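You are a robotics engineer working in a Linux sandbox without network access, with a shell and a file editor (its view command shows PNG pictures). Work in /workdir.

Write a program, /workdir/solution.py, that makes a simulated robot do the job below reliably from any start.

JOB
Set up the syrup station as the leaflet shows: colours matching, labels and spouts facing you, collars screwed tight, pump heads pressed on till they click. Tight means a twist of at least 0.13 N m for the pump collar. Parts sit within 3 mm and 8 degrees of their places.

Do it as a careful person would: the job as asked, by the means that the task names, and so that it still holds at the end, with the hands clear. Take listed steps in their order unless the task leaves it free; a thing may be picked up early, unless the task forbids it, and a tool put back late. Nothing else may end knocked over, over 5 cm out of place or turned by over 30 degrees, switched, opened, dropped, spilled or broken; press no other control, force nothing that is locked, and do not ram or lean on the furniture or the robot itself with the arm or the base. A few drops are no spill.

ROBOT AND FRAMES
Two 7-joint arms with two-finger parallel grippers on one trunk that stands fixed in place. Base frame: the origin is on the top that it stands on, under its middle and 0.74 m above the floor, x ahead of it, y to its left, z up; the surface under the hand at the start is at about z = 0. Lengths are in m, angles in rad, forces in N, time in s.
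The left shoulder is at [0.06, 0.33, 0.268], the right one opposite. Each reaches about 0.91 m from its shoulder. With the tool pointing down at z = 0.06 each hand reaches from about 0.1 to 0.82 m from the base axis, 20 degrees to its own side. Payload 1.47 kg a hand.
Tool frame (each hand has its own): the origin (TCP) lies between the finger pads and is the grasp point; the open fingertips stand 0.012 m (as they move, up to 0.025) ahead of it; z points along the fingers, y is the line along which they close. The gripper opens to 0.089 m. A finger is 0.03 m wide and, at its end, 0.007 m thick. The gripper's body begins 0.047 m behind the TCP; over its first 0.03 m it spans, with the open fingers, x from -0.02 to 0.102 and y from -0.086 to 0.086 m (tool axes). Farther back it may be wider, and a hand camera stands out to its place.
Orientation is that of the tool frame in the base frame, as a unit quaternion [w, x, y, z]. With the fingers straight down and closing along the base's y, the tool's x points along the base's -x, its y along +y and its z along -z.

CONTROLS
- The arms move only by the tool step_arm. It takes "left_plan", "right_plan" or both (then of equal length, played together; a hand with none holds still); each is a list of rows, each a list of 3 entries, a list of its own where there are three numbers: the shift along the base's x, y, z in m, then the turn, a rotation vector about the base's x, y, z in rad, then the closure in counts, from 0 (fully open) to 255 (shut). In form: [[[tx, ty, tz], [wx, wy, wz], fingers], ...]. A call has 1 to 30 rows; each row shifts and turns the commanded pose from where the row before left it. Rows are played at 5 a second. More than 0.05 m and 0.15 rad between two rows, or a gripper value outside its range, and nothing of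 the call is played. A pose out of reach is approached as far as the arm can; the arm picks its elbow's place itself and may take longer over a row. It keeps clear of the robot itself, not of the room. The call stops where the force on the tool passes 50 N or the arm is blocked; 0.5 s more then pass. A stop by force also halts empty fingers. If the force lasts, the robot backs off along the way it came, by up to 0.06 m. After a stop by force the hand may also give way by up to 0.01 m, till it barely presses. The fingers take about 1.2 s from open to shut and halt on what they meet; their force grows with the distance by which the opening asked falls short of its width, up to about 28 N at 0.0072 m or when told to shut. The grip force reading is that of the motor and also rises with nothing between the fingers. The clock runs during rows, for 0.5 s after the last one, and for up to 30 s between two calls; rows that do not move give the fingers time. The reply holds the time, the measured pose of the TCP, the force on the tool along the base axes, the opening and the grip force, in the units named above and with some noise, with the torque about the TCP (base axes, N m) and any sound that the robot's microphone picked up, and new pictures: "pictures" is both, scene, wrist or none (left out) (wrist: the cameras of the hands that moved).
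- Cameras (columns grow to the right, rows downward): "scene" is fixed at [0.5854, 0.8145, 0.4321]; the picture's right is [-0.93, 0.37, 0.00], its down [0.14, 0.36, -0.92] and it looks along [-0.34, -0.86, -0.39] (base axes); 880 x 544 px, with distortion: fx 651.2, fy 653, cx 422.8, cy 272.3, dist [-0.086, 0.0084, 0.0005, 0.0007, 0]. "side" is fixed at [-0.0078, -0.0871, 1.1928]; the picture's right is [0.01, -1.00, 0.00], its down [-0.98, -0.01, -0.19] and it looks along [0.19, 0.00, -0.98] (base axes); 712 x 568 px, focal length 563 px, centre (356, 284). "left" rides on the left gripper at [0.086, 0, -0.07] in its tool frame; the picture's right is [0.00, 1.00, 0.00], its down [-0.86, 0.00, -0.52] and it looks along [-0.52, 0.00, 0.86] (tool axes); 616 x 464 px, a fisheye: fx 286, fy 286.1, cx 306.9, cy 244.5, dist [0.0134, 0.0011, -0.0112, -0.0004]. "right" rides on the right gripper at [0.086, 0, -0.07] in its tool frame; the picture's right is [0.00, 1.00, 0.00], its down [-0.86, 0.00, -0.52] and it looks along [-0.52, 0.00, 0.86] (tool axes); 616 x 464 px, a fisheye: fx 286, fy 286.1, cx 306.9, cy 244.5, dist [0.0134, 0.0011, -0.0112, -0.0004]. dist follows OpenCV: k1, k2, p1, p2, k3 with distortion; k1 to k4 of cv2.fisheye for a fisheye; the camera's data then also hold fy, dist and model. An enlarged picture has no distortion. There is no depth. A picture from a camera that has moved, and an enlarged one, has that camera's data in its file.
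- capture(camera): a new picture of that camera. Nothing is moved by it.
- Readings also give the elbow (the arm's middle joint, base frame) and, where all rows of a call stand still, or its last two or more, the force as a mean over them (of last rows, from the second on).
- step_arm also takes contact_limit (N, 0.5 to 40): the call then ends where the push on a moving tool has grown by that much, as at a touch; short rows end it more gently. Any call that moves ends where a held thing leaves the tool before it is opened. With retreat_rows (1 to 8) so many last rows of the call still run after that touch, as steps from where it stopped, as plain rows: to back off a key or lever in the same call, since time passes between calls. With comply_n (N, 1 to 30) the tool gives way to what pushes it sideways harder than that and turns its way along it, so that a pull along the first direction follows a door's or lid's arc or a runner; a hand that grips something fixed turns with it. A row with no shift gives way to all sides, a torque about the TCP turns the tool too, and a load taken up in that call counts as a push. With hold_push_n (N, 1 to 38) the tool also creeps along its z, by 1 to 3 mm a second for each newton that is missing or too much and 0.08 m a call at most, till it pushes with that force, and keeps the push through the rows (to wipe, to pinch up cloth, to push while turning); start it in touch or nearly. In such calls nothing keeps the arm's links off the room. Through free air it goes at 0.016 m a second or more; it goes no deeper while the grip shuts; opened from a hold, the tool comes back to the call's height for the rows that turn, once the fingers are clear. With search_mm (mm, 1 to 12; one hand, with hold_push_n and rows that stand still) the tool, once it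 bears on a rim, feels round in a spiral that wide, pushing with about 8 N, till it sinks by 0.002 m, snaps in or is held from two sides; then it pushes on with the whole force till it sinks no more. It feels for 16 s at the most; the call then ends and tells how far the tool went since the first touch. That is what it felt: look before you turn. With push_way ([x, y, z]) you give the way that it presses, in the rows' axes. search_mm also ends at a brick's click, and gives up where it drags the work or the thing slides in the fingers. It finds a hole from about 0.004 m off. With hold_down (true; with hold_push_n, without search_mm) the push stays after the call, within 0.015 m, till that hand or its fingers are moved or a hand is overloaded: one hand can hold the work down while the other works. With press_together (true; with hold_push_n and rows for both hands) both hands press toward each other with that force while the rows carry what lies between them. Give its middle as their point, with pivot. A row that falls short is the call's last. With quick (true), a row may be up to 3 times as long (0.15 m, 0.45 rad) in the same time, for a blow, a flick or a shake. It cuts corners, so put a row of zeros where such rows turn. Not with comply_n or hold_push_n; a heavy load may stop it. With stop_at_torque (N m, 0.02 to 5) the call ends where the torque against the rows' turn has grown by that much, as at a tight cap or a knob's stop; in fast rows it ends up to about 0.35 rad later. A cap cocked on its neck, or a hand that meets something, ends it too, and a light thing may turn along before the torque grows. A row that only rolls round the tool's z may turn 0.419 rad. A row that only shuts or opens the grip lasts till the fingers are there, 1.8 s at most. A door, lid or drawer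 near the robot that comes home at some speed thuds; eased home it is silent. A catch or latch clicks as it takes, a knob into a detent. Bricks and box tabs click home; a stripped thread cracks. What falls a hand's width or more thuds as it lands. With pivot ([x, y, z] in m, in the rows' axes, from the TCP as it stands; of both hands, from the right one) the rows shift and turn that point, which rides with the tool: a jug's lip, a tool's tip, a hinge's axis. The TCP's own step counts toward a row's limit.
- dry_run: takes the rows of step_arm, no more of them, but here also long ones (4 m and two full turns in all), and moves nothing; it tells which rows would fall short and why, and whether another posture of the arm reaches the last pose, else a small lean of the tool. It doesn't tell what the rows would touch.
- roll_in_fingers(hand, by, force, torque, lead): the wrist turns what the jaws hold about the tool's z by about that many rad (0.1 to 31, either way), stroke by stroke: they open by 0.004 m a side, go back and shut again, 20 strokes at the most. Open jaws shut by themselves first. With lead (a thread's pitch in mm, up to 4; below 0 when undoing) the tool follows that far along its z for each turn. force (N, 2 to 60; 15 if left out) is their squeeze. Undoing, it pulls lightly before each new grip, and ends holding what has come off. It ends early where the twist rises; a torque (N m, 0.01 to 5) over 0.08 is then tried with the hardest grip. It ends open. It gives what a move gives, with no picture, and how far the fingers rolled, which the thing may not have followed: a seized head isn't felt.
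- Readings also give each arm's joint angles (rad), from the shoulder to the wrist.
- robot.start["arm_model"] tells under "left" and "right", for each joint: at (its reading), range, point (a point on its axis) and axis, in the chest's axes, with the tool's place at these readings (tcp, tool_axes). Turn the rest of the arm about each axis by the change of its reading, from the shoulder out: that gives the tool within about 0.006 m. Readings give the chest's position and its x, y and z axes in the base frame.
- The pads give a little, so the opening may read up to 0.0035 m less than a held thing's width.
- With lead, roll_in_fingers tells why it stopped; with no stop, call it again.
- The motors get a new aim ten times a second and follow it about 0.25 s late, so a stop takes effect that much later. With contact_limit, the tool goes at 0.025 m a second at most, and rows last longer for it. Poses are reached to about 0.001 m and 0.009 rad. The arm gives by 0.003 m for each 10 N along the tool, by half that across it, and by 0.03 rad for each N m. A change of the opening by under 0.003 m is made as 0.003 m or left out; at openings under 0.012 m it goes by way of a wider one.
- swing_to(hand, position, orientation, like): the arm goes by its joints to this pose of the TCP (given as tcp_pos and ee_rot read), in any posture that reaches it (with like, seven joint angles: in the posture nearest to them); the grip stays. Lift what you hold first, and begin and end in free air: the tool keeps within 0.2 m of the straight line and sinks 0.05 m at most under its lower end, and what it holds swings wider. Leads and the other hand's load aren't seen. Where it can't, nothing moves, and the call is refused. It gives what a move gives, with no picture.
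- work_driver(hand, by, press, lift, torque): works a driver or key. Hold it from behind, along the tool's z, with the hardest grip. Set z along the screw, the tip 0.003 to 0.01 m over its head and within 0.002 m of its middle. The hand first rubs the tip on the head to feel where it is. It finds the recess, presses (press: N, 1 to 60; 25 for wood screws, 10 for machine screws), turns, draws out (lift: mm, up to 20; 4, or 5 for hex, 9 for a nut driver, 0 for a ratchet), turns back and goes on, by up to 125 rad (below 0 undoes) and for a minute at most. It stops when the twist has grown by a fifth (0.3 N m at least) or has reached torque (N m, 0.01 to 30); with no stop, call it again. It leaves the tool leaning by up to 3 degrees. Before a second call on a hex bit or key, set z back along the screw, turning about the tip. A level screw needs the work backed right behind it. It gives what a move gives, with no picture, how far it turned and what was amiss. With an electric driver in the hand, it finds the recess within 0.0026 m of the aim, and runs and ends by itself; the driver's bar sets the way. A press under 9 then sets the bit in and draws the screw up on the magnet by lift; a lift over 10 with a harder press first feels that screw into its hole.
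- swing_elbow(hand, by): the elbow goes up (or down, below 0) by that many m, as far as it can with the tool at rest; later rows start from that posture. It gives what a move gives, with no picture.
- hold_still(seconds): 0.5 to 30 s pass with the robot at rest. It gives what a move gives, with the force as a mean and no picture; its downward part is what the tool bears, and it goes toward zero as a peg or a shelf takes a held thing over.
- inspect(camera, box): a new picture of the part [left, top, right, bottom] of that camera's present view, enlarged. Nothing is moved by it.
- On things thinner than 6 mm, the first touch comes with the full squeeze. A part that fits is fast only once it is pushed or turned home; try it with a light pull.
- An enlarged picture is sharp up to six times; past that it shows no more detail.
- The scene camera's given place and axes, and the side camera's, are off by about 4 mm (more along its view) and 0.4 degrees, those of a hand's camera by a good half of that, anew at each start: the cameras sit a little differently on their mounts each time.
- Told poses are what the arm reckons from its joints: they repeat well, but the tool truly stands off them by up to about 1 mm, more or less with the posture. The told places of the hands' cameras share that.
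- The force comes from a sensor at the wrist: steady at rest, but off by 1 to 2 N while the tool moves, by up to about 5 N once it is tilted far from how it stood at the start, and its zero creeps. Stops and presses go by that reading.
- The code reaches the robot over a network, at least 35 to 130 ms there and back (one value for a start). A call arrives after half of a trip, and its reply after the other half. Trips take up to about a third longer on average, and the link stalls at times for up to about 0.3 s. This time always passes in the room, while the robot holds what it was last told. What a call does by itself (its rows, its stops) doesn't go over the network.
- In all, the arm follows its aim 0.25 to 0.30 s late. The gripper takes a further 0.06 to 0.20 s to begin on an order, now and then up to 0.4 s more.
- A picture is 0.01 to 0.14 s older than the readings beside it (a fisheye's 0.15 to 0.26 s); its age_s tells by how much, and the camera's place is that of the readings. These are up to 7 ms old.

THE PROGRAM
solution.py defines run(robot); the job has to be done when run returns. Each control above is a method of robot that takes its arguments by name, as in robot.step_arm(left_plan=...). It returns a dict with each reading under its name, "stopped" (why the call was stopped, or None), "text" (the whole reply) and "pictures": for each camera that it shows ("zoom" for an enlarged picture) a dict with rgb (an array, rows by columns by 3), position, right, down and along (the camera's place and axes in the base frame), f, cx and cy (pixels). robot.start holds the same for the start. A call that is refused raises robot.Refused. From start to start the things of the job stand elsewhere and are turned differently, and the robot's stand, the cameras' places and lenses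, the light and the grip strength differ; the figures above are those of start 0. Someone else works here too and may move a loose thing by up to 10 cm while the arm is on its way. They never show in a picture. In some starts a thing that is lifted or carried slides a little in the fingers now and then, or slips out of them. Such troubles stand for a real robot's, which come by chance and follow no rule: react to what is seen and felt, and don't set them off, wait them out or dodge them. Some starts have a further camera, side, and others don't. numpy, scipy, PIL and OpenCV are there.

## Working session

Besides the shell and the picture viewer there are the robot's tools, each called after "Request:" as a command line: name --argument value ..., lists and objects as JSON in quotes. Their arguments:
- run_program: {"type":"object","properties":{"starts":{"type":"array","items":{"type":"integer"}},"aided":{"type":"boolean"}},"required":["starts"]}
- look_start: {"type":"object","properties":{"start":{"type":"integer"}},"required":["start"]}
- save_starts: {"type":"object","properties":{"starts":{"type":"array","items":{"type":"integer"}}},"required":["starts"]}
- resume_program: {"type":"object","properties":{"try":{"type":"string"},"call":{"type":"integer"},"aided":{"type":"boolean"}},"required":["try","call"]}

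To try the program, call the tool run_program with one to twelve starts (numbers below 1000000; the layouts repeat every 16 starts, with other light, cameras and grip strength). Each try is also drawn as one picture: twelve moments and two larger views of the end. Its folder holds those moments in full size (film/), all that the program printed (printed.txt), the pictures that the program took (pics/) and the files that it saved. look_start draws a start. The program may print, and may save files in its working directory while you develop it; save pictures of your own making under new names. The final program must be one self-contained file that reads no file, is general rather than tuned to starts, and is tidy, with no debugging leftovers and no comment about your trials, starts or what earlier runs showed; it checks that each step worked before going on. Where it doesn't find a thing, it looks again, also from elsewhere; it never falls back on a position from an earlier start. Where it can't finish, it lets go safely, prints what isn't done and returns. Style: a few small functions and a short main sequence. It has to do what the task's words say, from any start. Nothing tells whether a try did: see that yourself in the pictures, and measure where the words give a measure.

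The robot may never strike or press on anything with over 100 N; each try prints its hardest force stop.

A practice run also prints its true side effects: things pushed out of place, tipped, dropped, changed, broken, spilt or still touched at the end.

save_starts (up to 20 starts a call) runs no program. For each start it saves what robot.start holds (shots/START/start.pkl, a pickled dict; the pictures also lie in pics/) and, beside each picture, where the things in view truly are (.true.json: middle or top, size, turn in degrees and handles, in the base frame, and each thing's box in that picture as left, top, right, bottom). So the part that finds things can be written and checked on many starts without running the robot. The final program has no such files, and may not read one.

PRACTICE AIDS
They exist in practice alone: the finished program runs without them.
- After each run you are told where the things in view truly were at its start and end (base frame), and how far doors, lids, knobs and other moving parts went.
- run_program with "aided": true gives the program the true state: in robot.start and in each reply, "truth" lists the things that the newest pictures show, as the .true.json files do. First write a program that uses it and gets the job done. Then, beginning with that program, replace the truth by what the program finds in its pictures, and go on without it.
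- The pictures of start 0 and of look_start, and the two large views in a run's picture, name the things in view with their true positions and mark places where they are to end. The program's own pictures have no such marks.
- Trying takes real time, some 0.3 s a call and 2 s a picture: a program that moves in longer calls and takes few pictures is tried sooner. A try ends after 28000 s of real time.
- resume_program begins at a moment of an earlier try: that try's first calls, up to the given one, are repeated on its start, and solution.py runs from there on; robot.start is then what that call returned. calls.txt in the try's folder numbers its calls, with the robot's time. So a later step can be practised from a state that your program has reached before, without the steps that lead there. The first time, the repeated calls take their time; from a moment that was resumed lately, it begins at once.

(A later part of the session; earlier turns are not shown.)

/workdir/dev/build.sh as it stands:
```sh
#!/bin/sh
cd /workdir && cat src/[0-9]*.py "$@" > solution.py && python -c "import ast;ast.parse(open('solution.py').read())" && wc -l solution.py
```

```bash
. /workdir/dev/env; cd /workdir; cp -r src bak/src_029; sed -i "s/_print(' | '.join(SUMMARY)\[-700:\])/_print(' | '.join(dict((x.split('] ',1)[1],x) for x in SUMMARY).values())[-600:])/" dev/harness.py; tail -1 dev/harness.py; dev/build.sh dev/harness.py
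```

```text
        dump();log('end cpu %.0f'%time.process_time());_print(' | '.join(dict((x.split('] ',1)[1],x) for x in SUMMARY).values())[-600:])
1780 solution.py
```

Request:
run_program --starts '[0,4,7,11,12,13,14,15]' --aided true

```text
start 0: the program ran to its end; ended at 1514 s after 888 calls; force stops 0; side effects: none; picture: runs/029_start0/film.png
truly, at the start (base frame, m): drip pan middle [0.102, 0.213, 0.008], turned -178.0 degrees; drip grate middle [0.319, 0.293, 0.01], turned -101.0 degrees; small grenadine bottle middle [0.553, 0.224, 0.061], turned 163.0 degrees; syrup pump middle [0.323, -0.265, 0.076], turned -90.0 degrees; small mint bottle middle [0.423, 0.206, 0.061], turned 90.0 degrees; syrup pump middle [0.323, -0.34, 0.076], turned -90.0 degrees; small lemon bottle middle [0.456, 0.392, 0.061], turned -92.0 degrees; syrup pump middle [0.323, -0.415, 0.076], turned -90.0 degrees; pump collar middle [0.18, -0.16, 0.009], turned -141.0 degrees; pump head middle [0.205, -0.531, 0.014], turned -93.0 degrees; pump collar middle [0.126, 0.101, 0.009], turned 134.0 degrees; pump head middle [0.092, -0.161, 0.014], turned 129.0 degrees; pump collar middle [0.083, -0.065, 0.009], turned -30.0 degrees; pump head middle [0.406, -0.298, 0.014], turned -115.0 degrees; syrup rack middle [0.312, -0.05, 0.021], turned -90.0 degrees; leaflet middle [0.586, -0.1, 0.133], turned -91.0 degrees
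truly, at the end (base frame, m): drip pan middle [0.269, -0.052, 0.018], turned 90.0 degrees; drip grate middle [0.268, -0.052, 0.024], turned -90.0 degrees; small grenadine bottle middle [0.347, 0.038, 0.071], turned -90.0 degrees; syrup pump middle [0.348, 0.038, 0.107], turned -89.0 degrees; small mint bottle middle [0.347, -0.05, 0.071], turned -91.0 degrees; syrup pump middle [0.347, -0.051, 0.107], turned -58.0 degrees; small lemon bottle middle [0.347, -0.138, 0.071], turned -90.0 degrees; syrup pump middle [0.348, -0.138, 0.107], turned -28.0 degrees; pump collar middle [0.347, -0.138, 0.129], turned 176.0 degrees; pump head middle [0.325, 0.038, 0.173], turned -90.0 degrees; pump collar middle [0.347, -0.05, 0.129], turned 87.0 degrees; pump head middle [0.324, -0.05, 0.173], turned -91.0 degrees; pump collar middle [0.347, 0.038, 0.129], turned -17.0 degrees; pump head middle [0.325, -0.138, 0.173], turned -90.0 degrees
[888] The syrup station is set up.

start 4: the program ran to its end; ended at 1620 s after 907 calls; force stops 0; side effects: none; picture: runs/029_start4/film.png
truly, at the start (base frame, m): drip pan middle [0.164, 0.232, 0.008], turned 94.0 degrees; drip grate middle [0.352, 0.275, 0.01], turned 57.0 degrees; small grenadine bottle middle [0.226, 0.442, 0.061], turned -153.0 degrees; syrup pump middle [0.327, -0.322, 0.076], turned -95.0 degrees; small mint bottle middle [0.442, 0.1, 0.061], turned -4.0 degrees; syrup pump middle [0.32, -0.397, 0.076], turned -95.0 degrees; small lemon bottle middle [0.043, 0.178, 0.061], turned -106.0 degrees; syrup pump middle [0.313, -0.471, 0.076], turned -95.0 degrees; pump collar middle [0.432, -0.054, 0.009], turned -127.0 degrees; pump head middle [0.489, -0.179, 0.014], turned 169.0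 degrees; pump collar middle [0.192, -0.179, 0.009], turned 16.0 degrees; pump head middle [0.44, -0.355, 0.014], turned 2.0 degrees; pump collar middle [0.11, -0.113, 0.009], turned 132.0 degrees; pump head middle [0.22, -0.236, 0.014], turned -109.0 degrees; pump stand middle [0.255, -0.391, 0.05], turned -95.0 degrees; syrup rack middle [0.312, -0.05, 0.021], turned -90.0 degrees
truly, at the end (base frame, m): drip pan middle [0.27, -0.052, 0.018], turned -90.0 degrees; drip grate middle [0.269, -0.053, 0.024], turned 90.0 degrees; small grenadine bottle middle [0.346, 0.037, 0.071], turned -90.0 degrees; syrup pump middle [0.346, 0.038, 0.107], turned -31.0 degrees; small mint bottle middle [0.348, -0.05, 0.071], turned -90.0 degrees; syrup pump middle [0.348, -0.05, 0.107], turned -59.0 degrees; small lemon bottle middle [0.346, -0.138, 0.071], turned -90.0 degrees; syrup pump middle [0.346, -0.138, 0.107], turned -26.0 degrees; pump collar middle [0.346, 0.037, 0.129], turned -170.0 degrees; pump head middle [0.324, 0.038, 0.173], turned -91.0 degrees; pump collar middle [0.346, -0.138, 0.129], turned 0.0 degrees; pump head middle [0.325, -0.05, 0.174], turned -89.0 degrees; pump collar middle [0.348, -0.05, 0.129], turned 156.0 degrees; pump head middle [0.324, -0.138, 0.173], turned -89.0 degrees
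[134] the pan has slid between the jaws | [802] the yellow head is not where it was | [907] The syrup station is set up.

start 7: the program ran to its end; ended at 1494 s after 866 calls; force stops 0; side effects: none; picture: runs/029_start7/film.png
truly, at the start (base frame, m): drip pan middle [0.198, 0.293, 0.008], turned -73.0 degrees; drip grate middle [0.322, 0.253, 0.01], turned -87.0 degrees; small grenadine bottle middle [0.453, 0.224, 0.061], turned 90.0 degrees; syrup pump middle [0.299, -0.294, 0.076], turned -76.0 degrees; small mint bottle middle [0.451, 0.406, 0.061], turned -98.0 degrees; syrup pump middle [0.317, -0.367, 0.076], turned -76.0 degrees; small lemon bottle middle [0.08, 0.204, 0.061], turned 100.0 degrees; syrup pump middle [0.336, -0.44, 0.076], turned -76.0 degrees; pump collar middle [0.155, 0.007, 0.009], turned 105.0 degrees; pump head middle [0.229, -0.361, 0.024], turned -82.0 degrees; pump collar middle [0.211, 0.132, 0.009], turned 84.0 degrees; pump head middle [0.19, -0.477, 0.024], turned 7.0 degrees; pump collar middle [0.153, -0.14, 0.009], turned -165.0 degrees; pump head middle [0.475, -0.324, 0.014], turned 61.0 degrees; leaflet middle [0.627, 0.008, 0.133], turned -91.0 degrees; pump stand middle [0.254, -0.383, 0.05], turned -76.0 degrees
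truly, at the end (base frame, m): drip pan middle [0.269, -0.051, 0.018], turned 90.0 degrees; drip grate middle [0.268, -0.052, 0.024], turned -90.0 degrees; small grenadine bottle middle [0.348, 0.038, 0.071], turned -89.0 degrees; syrup pump middle [0.348, 0.038, 0.107], turned -75.0 degrees; small mint bottle middle [0.348, -0.05, 0.071], turned -89.0 degrees; syrup pump middle [0.348, -0.05, 0.107], turned -30.0 degrees; small lemon bottle middle [0.348, -0.137, 0.071], turned -90.0 degrees; syrup pump middle [0.349, -0.138, 0.107], turned -30.0 degrees; pump collar middle [0.348, -0.137, 0.129], turned 67.0 degrees; pump head middle [0.326, 0.038, 0.173], turned -90.0 degrees; pump collar middle [0.348, -0.05, 0.129], turned 52.0 degrees; pump head middle [0.326, -0.05, 0.173], turned -90.0 degrees; pump collar middle [0.348, 0.038, 0.129], turned -144.0 degrees; pump head middle [0.326, -0.138, 0.173], turned -90.0 degrees
[802] the yellow head has slid between the jaws | [866] The syrup station is set up.

start 11: the program ran to its end; ended at 1705 s after 1009 calls; force stops 0; side effects: none; picture: runs/029_start11/film.png
truly, at the start (base frame, m): drip pan middle [0.094, 0.032, 0.008], turned -90.0 degrees; drip grate middle [0.258, 0.066, 0.01], turned -96.0 degrees; small grenadine bottle middle [0.017, -0.184, 0.061], turned -122.0 degrees; syrup pump middle [0.189, -0.476, 0.076], turned -101.0 degrees; small mint bottle middle [0.35, -0.03, 0.061], turned -64.0 degrees; syrup pump middle [0.175, -0.549, 0.076], turned -101.0 degrees; small lemon bottle middle [0.389, 0.182, 0.061], turned -53.0 degrees; syrup pump middle [0.16, -0.623, 0.076], turned -101.0 degrees; pump collar middle [-0.08, -0.054, 0.009], turned 160.0 degrees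; pump head middle [0.349, -0.693, 0.014], turned 81.0 degrees; pump collar middle [0.338, -0.46, 0.009], turned -7.0 degrees; pump head middle [0.091, -0.466, 0.024], turned -7.0 degrees; pump collar middle [0.389, -0.573, 0.009], turned -87.0 degrees; pump head middle [0.346, -0.332, 0.014], turned 132.0 degrees; leaflet middle [0.502, -0.269, 0.133], turned -90.0 degrees; pump stand middle [0.111, -0.537, 0.05], turned -101.0 degrees
truly, at the end (base frame, m): drip pan middle [0.168, -0.251, 0.018], turned -90.0 degrees; drip grate middle [0.169, -0.252, 0.024], turned 90.0 degrees; small grenadine bottle middle [0.246, -0.161, 0.071], turned -89.0 degrees; syrup pump middle [0.246, -0.161, 0.107], turned -31.0 degrees; small mint bottle middle [0.246, -0.249, 0.071], turned -89.0 degrees; syrup pump middle [0.246, -0.248, 0.107], turned 0.0 degrees; small lemon bottle middle [0.248, -0.336, 0.071], turned -89.0 degrees; syrup pump middle [0.248, -0.336, 0.107], turned -8.0 degrees; pump collar middle [0.246, -0.249, 0.129], turned -120.0 degrees; pump head middle [0.224, -0.161, 0.173], turned -90.0 degrees; pump collar middle [0.246, -0.161, 0.129], turned 46.0 degrees; pump head middle [0.224, -0.249, 0.173], turned -88.0 degrees; pump collar middle [0.248, -0.336, 0.129], turned -65.0 degrees; pump head middle [0.226, -0.336, 0.173], turned -90.0 degrees
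[153] the grate is not where it was | [866] the yellow head has slid between the jaws | [856] the yellow head did not go into its place | [875] the right hand was stopped on its way down | [875] The yellow head has slipped out of the jaws. | [1009] The syrup station is set up.

start 12: the program ran to its end; ended at 1544 s after 917 calls; force stops 0; side effects: none; picture: runs/029_start12/film.png
truly, at the start (base frame, m): drip pan middle [0.08, 0.51, 0.008], turned -27.0 degrees; drip grate middle [0.312, 0.587, 0.01], turned -78.0 degrees; small grenadine bottle middle [0.416, 0.608, 0.061], turned -111.0 degrees; syrup pump middle [0.321, 0.027, 0.076], turned -90.0 degrees; small mint bottle middle [0.195, 0.717, 0.061], turned -104.0 degrees; syrup pump middle [0.321, -0.048, 0.076], turned -90.0 degrees; small lemon bottle middle [0.457, 0.454, 0.061], turned 127.0 degrees; syrup pump middle [0.321, -0.123, 0.076], turned -90.0 degrees; pump collar middle [0.179, 0.377, 0.009], turned 151.0 degrees; pump head middle [0.245, -0.248, 0.014], turned 106.0 degrees; pump collar middle [0.117, 0.07, 0.009], turned 179.0 degrees; pump head middle [0.245, -0.002, 0.024], turned 97.0 degrees; pump collar middle [0.383, 0.066, 0.009], turned -92.0 degrees; pump head middle [0.143, 0.221, 0.014], turned 144.0 degrees; leaflet middle [0.564, 0.15, 0.133], turned -85.0 degrees; pump stand middle [0.256, -0.048, 0.05], turned -90.0 degrees
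truly, at the end (base frame, m): drip pan middle [0.269, 0.252, 0.018], turned 90.0 degrees; drip grate middle [0.269, 0.253, 0.024], turned 90.0 degrees; small grenadine bottle middle [0.348, 0.338, 0.071], turned -90.0 degrees; syrup pump middle [0.348, 0.338, 0.107], turned -27.0 degrees; small mint bottle middle [0.347, 0.25, 0.071], turned -89.0 degrees; syrup pump middle [0.347, 0.249, 0.107], turned -69.0 degrees; small lemon bottle middle [0.348, 0.162, 0.071], turned -90.0 degrees; syrup pump middle [0.348, 0.161, 0.107], turned -60.0 degrees; pump collar middle [0.348, 0.338, 0.129], turned 115.0 degrees; pump head middle [0.325, 0.338, 0.173], turned -90.0 degrees; pump collar middle [0.347, 0.25, 0.129], turned 133.0 degrees; pump head middle [0.324, 0.25, 0.173], turned -91.0 degrees; pump collar middle [0.348, 0.162, 0.129], turned 169.0 degrees; pump head middle [0.325, 0.162, 0.173], turned -90.0 degrees
[189] the grate has slid between the jaws | [480] the collar is not where it was | [815] The yellow head has slipped out of the jaws. | [917] The syrup station is set up.

start 13: the program ran to its end; ended at 2283 s after 1317 calls; force stops 1, the hardest at 50 N; side effects: none; picture: runs/029_start13/film.png
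truly, at the start (base frame, m): drip pan middle [0.2, 0.566, 0.008], turned -88.0 degrees; drip grate middle [0.277, 0.57, 0.01], turned -90.0 degrees; small grenadine bottle middle [0.353, 0.476, 0.061], turned -86.0 degrees; syrup pump middle [0.335, 0.031, 0.076], turned -98.0 degrees; small mint bottle middle [0.446, 0.394, 0.061], turned 180.0 degrees; syrup pump middle [0.325, -0.043, 0.076], turned -98.0 degrees; small lemon bottle middle [0.479, 0.605, 0.061], turned 24.0 degrees; syrup pump middle [0.314, -0.118, 0.076], turned -98.0 degrees; pump collar middle [0.093, 0.418, 0.009], turned -151.0 degrees; pump head middle [0.292, -0.245, 0.014], turned -91.0 degrees; pump collar middle [0.183, 0.167, 0.009], turned 18.0 degrees; pump head middle [0.082, 0.244, 0.014], turned -103.0 degrees; pump collar middle [0.076, 0.069, 0.009], turned -23.0 degrees; pump head middle [0.039, 0.139, 0.014], turned -89.0 degrees; pump stand middle [0.26, -0.034, 0.05], turned -98.0 degrees; syrup rack middle [0.312, 0.25, 0.021], turned -90.0 degrees
truly, at the end (base frame, m): drip pan middle [0.269, 0.253, 0.018], turned 89.0 degrees; drip grate middle [0.269, 0.254, 0.024], turned 89.0 degrees; small grenadine bottle middle [0.35, 0.338, 0.071], turned -91.0 degrees; syrup pump middle [0.35, 0.339, 0.107], turned -61.0 degrees; small mint bottle middle [0.347, 0.25, 0.071], turned -90.0 degrees; syrup pump middle [0.346, 0.25, 0.107], turned -30.0 degrees; small lemon bottle middle [0.345, 0.162, 0.071], turned -91.0 degrees; syrup pump middle [0.346, 0.162, 0.107], turned -63.0 degrees; pump collar middle [0.345, 0.162, 0.129], turned 110.0 degrees; pump head middle [0.328, 0.34, 0.173], turned -91.0 degrees; pump collar middle [0.35, 0.338, 0.129], turned 60.0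 degrees; pump head middle [0.082, 0.244, 0.014], turned -103.0 degrees; pump collar middle [0.347, 0.25, 0.129], turned 12.0 degrees; pump head middle [0.323, 0.163, 0.173], turned -92.0 degrees
[736] the red head did not go into its place | [1301] the right hand can't get down to the green head | [1314] the left hand can't get down to the green head | [1314] Stopped: the green head won't go into its place | [1317] Not done: green head

start 14: the program ran to its end; ended at 1563 s after 943 calls; force stops 0; side effects: none; picture: runs/029_start14/film.png
truly, at the start (base frame, m): drip pan middle [0.068, 0.554, 0.008], turned -113.0 degrees; drip grate middle [0.26, 0.564, 0.01], turned -88.0 degrees; small grenadine bottle middle [0.393, 0.516, 0.061], turned 130.0 degrees; syrup pump middle [0.323, 0.035, 0.076], turned -90.0 degrees; small mint bottle middle [0.455, 0.407, 0.061], turned 165.0 degrees; syrup pump middle [0.323, -0.04, 0.076], turned -90.0 degrees; small lemon bottle middle [0.527, 0.63, 0.061], turned 99.0 degrees; syrup pump middle [0.323, -0.115, 0.076], turned -90.0 degrees; pump collar middle [0.463, 0.233, 0.009], turned 97.0 degrees; pump head middle [0.198, -0.041, 0.024], turned 142.0 degrees; pump collar middle [0.108, 0.216, 0.009], turned 105.0 degrees; pump head middle [0.082, -0.072, 0.014], turned 36.0 degrees; pump collar middle [0.114, 0.108, 0.009], turned -128.0 degrees; pump head middle [0.442, 0.108, 0.014], turned 27.0 degrees; leaflet middle [0.611, 0.146, 0.133], turned -90.0 degrees; pump stand middle [0.258, -0.04, 0.05], turned -90.0 degrees
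truly, at the end (base frame, m): drip pan middle [0.269, 0.252, 0.018], turned 90.0 degrees; drip grate middle [0.268, 0.252, 0.024], turned 90.0 degrees; small grenadine bottle middle [0.348, 0.339, 0.071], turned -90.0 degrees; syrup pump middle [0.348, 0.338, 0.107], turned -28.0 degrees; small mint bottle middle [0.347, 0.251, 0.071], turned -90.0 degrees; syrup pump middle [0.347, 0.251, 0.107], turned -29.0 degrees; small lemon bottle middle [0.347, 0.162, 0.071], turned -89.0 degrees; syrup pump middle [0.347, 0.163, 0.107], turned -58.0 degrees; pump collar middle [0.347, 0.162, 0.129], turned 121.0 degrees; pump head middle [0.326, 0.338, 0.173], turned -90.0 degrees; pump collar middle [0.348, 0.339, 0.129], turned -1.0 degrees; pump head middle [0.324, 0.251, 0.173], turned -90.0 degrees; pump collar middle [0.347, 0.251, 0.129], turned -169.0 degrees; pump head middle [0.324, 0.163, 0.173], turned -90.0 degrees
[83] the pan is not where it was | [693] the red head does not sit right | [943] The syrup station is set up.

start 15: the program ran to its end; ended at 368 s after 201 calls; force stops 0; side effects: none; picture: runs/029_start15/film.png
truly, at the start (base frame, m): drip pan middle [0.198, 0.482, 0.008], turned -90.0 degrees; drip grate middle [0.278, 0.477, 0.01], turned -86.0 degrees; small grenadine bottle middle [0.471, 0.295, 0.061], turned -8.0 degrees; syrup pump middle [0.323, -0.065, 0.076], turned -90.0 degrees; small mint bottle middle [0.093, 0.189, 0.061], turned -69.0 degrees; syrup pump middle [0.323, -0.14, 0.076], turned -90.0 degrees; small lemon bottle middle [0.379, 0.444, 0.061], turned -158.0 degrees; syrup pump middle [0.323, -0.215, 0.076], turned -90.0 degrees; pump collar middle [0.169, 0.135, 0.009], turned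 157.0 degrees; pump head middle [0.32, -0.345, 0.014], turned -24.0 degrees; pump collar middle [0.089, 0.45, 0.009], turned -93.0 degrees; pump head middle [0.104, -0.185, 0.014], turned 51.0 degrees; pump collar middle [0.46, -0.093, 0.009], turned -137.0 degrees; pump head middle [0.226, -0.218, 0.024], turned -87.0 degrees; leaflet middle [0.634, 0.208, 0.133], turned -89.0 degrees; syrup rack middle [0.312, 0.15, 0.021], turned -90.0 degrees
truly, at the end (base frame, m): drip pan middle [0.268, 0.151, 0.018], turned -90.0 degrees; drip grate middle [0.278, 0.141, 0.031], turned 90.0 degrees; small grenadine bottle middle [0.471, 0.295, 0.061], turned -8.0 degrees; syrup pump middle [0.323, -0.065, 0.076], turned -90.0 degrees; small mint bottle middle [0.093, 0.189, 0.061], turned -69.0 degrees; syrup pump middle [0.323, -0.14, 0.076], turned -90.0 degrees; small lemon bottle middle [0.379, 0.444, 0.061], turned -158.0 degrees; syrup pump middle [0.323, -0.215, 0.076], turned -90.0 degrees; pump collar middle [0.169, 0.135, 0.009], turned 157.0 degrees; pump head middle [0.32, -0.345, 0.014], turned -24.0 degrees; pump collar middle [0.089, 0.45, 0.009], turned -93.0 degrees; pump head middle [0.104, -0.185, 0.014], turned 51.0 degrees; pump collar middle [0.46, -0.093, 0.009], turned -137.0 degrees; pump head middle [0.226, -0.218, 0.024], turned -87.0 degrees
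[96] the left arm was stopped on its way: stopped (left hand): the held thing left the tool; the commanded pose is now the measured one | [96] The pan has slipped out of the jaws. | [195] the grate does not lie flat | [197] there is no room to handle the grate | [197] Stopped: the grate won't go into its place | [201] Not done: grate, red bottle, green bottle, yellow bottle, pump, pump, pump, collar, collar, collar, red head, green head, yellow head
```

```bash
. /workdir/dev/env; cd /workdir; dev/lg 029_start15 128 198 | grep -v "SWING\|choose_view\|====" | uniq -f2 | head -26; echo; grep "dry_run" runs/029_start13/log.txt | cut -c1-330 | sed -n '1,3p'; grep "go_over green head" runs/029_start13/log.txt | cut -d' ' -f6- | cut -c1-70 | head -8
```

```text
[139 228s] reach locate l grate ok 0.88 at [279.5 476.6 0. ] moved [ 2.5 -1.5 0. ] err [ 1.5 -0.4 0. ] 0.7deg 
[143 233s] grip -> width 44.5
[145 238s] go_over grate l c0.2 pitch0 sw0.0 sh0 at [268.8 64.7 56.3]
[151 242s] load grate 0.86 0.84 0.83 0.77 0.70 0.86 shift [-0.6 -0. -0.3] turn [-0. 0. 0.1] width 43.9 err [0.4 0.6 1.2] 0.8deg tilt 1
[156 251s] load grate 0.71 0.69 0.81 0.81 0.78 0.48 0.44 0.71 shift [ 0.8 -0.3 1.2] turn [-0.1 1. 0.1] width 43.9 err [-0. 0.3 0.2] 0.7deg 
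[157 251s] line_up locate l rack ok 0.77 at [312.4 151.2 0. ] moved [1. 2.2 0. ] err [0.4 1.2 0. ] 0.5deg 
[161 254s] load grate 0.72 0.72 0.74 0.77 0.66 0.56 0.41 0.85 shift [ 0.2 -0.1 -0.5] turn [-0. -0. -0.] width 43.9 err [0.7 0.3 1.3] 0.2deg tilt 1
[162 254s] line_up locate l rack ok 0.71 at [312.7 151.1 0. ] moved [ 0.3 -0. 0. ] err [0.7 1.1 0. ] 0.5deg 
[167 266s] slide_in -> tool-target [-0.2 2.4 3. ] force [-0.3 -0.1 1.6]
[170 270s] go_over grate r c0.0 pitch0 sw0.0 sh0 at [272.9 141.6 72. ]
[185 299s] reach locate r rack ok 0.75 at [311.4 149.5 0. ] moved [-1.2 -1.6 0. ] err [-0.6 -0.5 0. ] 0.1deg 
[189 305s] in row 5 (right hand): touch [([0.5, 0. , 0.6])] 
[189 305s] proud -> grate 10.8 force [0.5 0. 0.6]
[190 322s] PUSH 6 3 [([274.5, 139.5, 65.6])] ["right joints allow a turn about the tool's z of: [3.491, -3.84]", 'the right tool went since the first touch: [0.0022, -0.0
[192 325s] in row 7 (right hand): touch [([ 0.4, -0.3, 0.6])] 
[192 325s] proud -> grate 6.6 force [ 0.4 -0.3 0.6]
[193 342s] PUSH 6 5 [([272.4, 136.1, 65.9])] ["right joints allow a turn about the tool's z of: [3.491, -3.84]", 'the right tool went since the first touch: [-0.0013, -0.
[195 345s] in row 6 (right hand): touch [([ 0.9, -0.1, -0.1])] 
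[195 345s] proud -> grate 6.9 force [ 0.9 -0.1 -0.1]
[195 345s] *** Trying again: the grate does not lie flat
[197 348s] go_over grate NONE
[197 348s] *** Trying again: there is no room to handle the grate
[197 348s] go_over grate NONE
[197 348s] *** Trying again: there is no room to handle the grate
[197 348s] go_over grate NONE
[197 348s] *** Trying again: there is no room to handle the grate

[767 1369s] dry_run stopped: None heard: None [] right hand would fall short: row 6 (row 6: the arm would meet the robot's body; short by 0.015 m and 0.0 rad; no clear posture reaches the last pose from here; it does with the tool turned by [0.175, -0.105, -0.175] rad about the base axes)
[839 1473s] dry_run stopped: None heard: None [] left hand would fall short: row 7, 8, 9 (row 7: the arm would meet the robot's body; short by 0.022 m and 0.0 rad; no clear posture reaches the last pose from here; it does with the tool turned by [-0.14, -0.227, 0.0] rad about the base axes)
[849 1494s] dry_run stopped: None heard: None [] right hand would fall short: row 7, 8, 9 (row 7: the arm would meet the robot's body; short by 0.021 m and 0.0 rad; no clear posture reaches the last pose from here; it does with the tool turned by [0.017, -0.227, -0.122] rad about the base axes)
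r c5.2 pitch40 sw0.0 sh5 at [111.5 233.6  42.4]
l c4.9 pitch40 sw0.0 sh5 at [111.5 233.6  42.4]
r c5.2 pitch40 sw0.0 sh5 at [111.5 233.6  42.4]
l c4.9 pitch40 sw0.0 sh5 at [111.5 233.6  42.4]
r c5.2 pitch40 sw0.0 sh5 at [111.5 233.6  42.4]
r c6.5 pitch40 sw0.0 sh5 at [111.5 233.6  42.4]
l c6.6 pitch40 sw0.0 sh5 at [111.5 233.6  42.4]
l c7.9 pitch40 sw0.0 sh5 at [111.5 233.6  42.4]
```

```bash
. /workdir/dev/env; cd /workdir; wc -l src/*
```

```text
  150 src/1_geometry.py
  174 src/2_arm.py
  138 src/3_things.py
  198 src/4_view.py
  179 src/5_scene.py
  288 src/6_finding.py
  163 src/7_plan.py
  289 src/8_handling.py
   82 src/9_main.py
 1661 total
```

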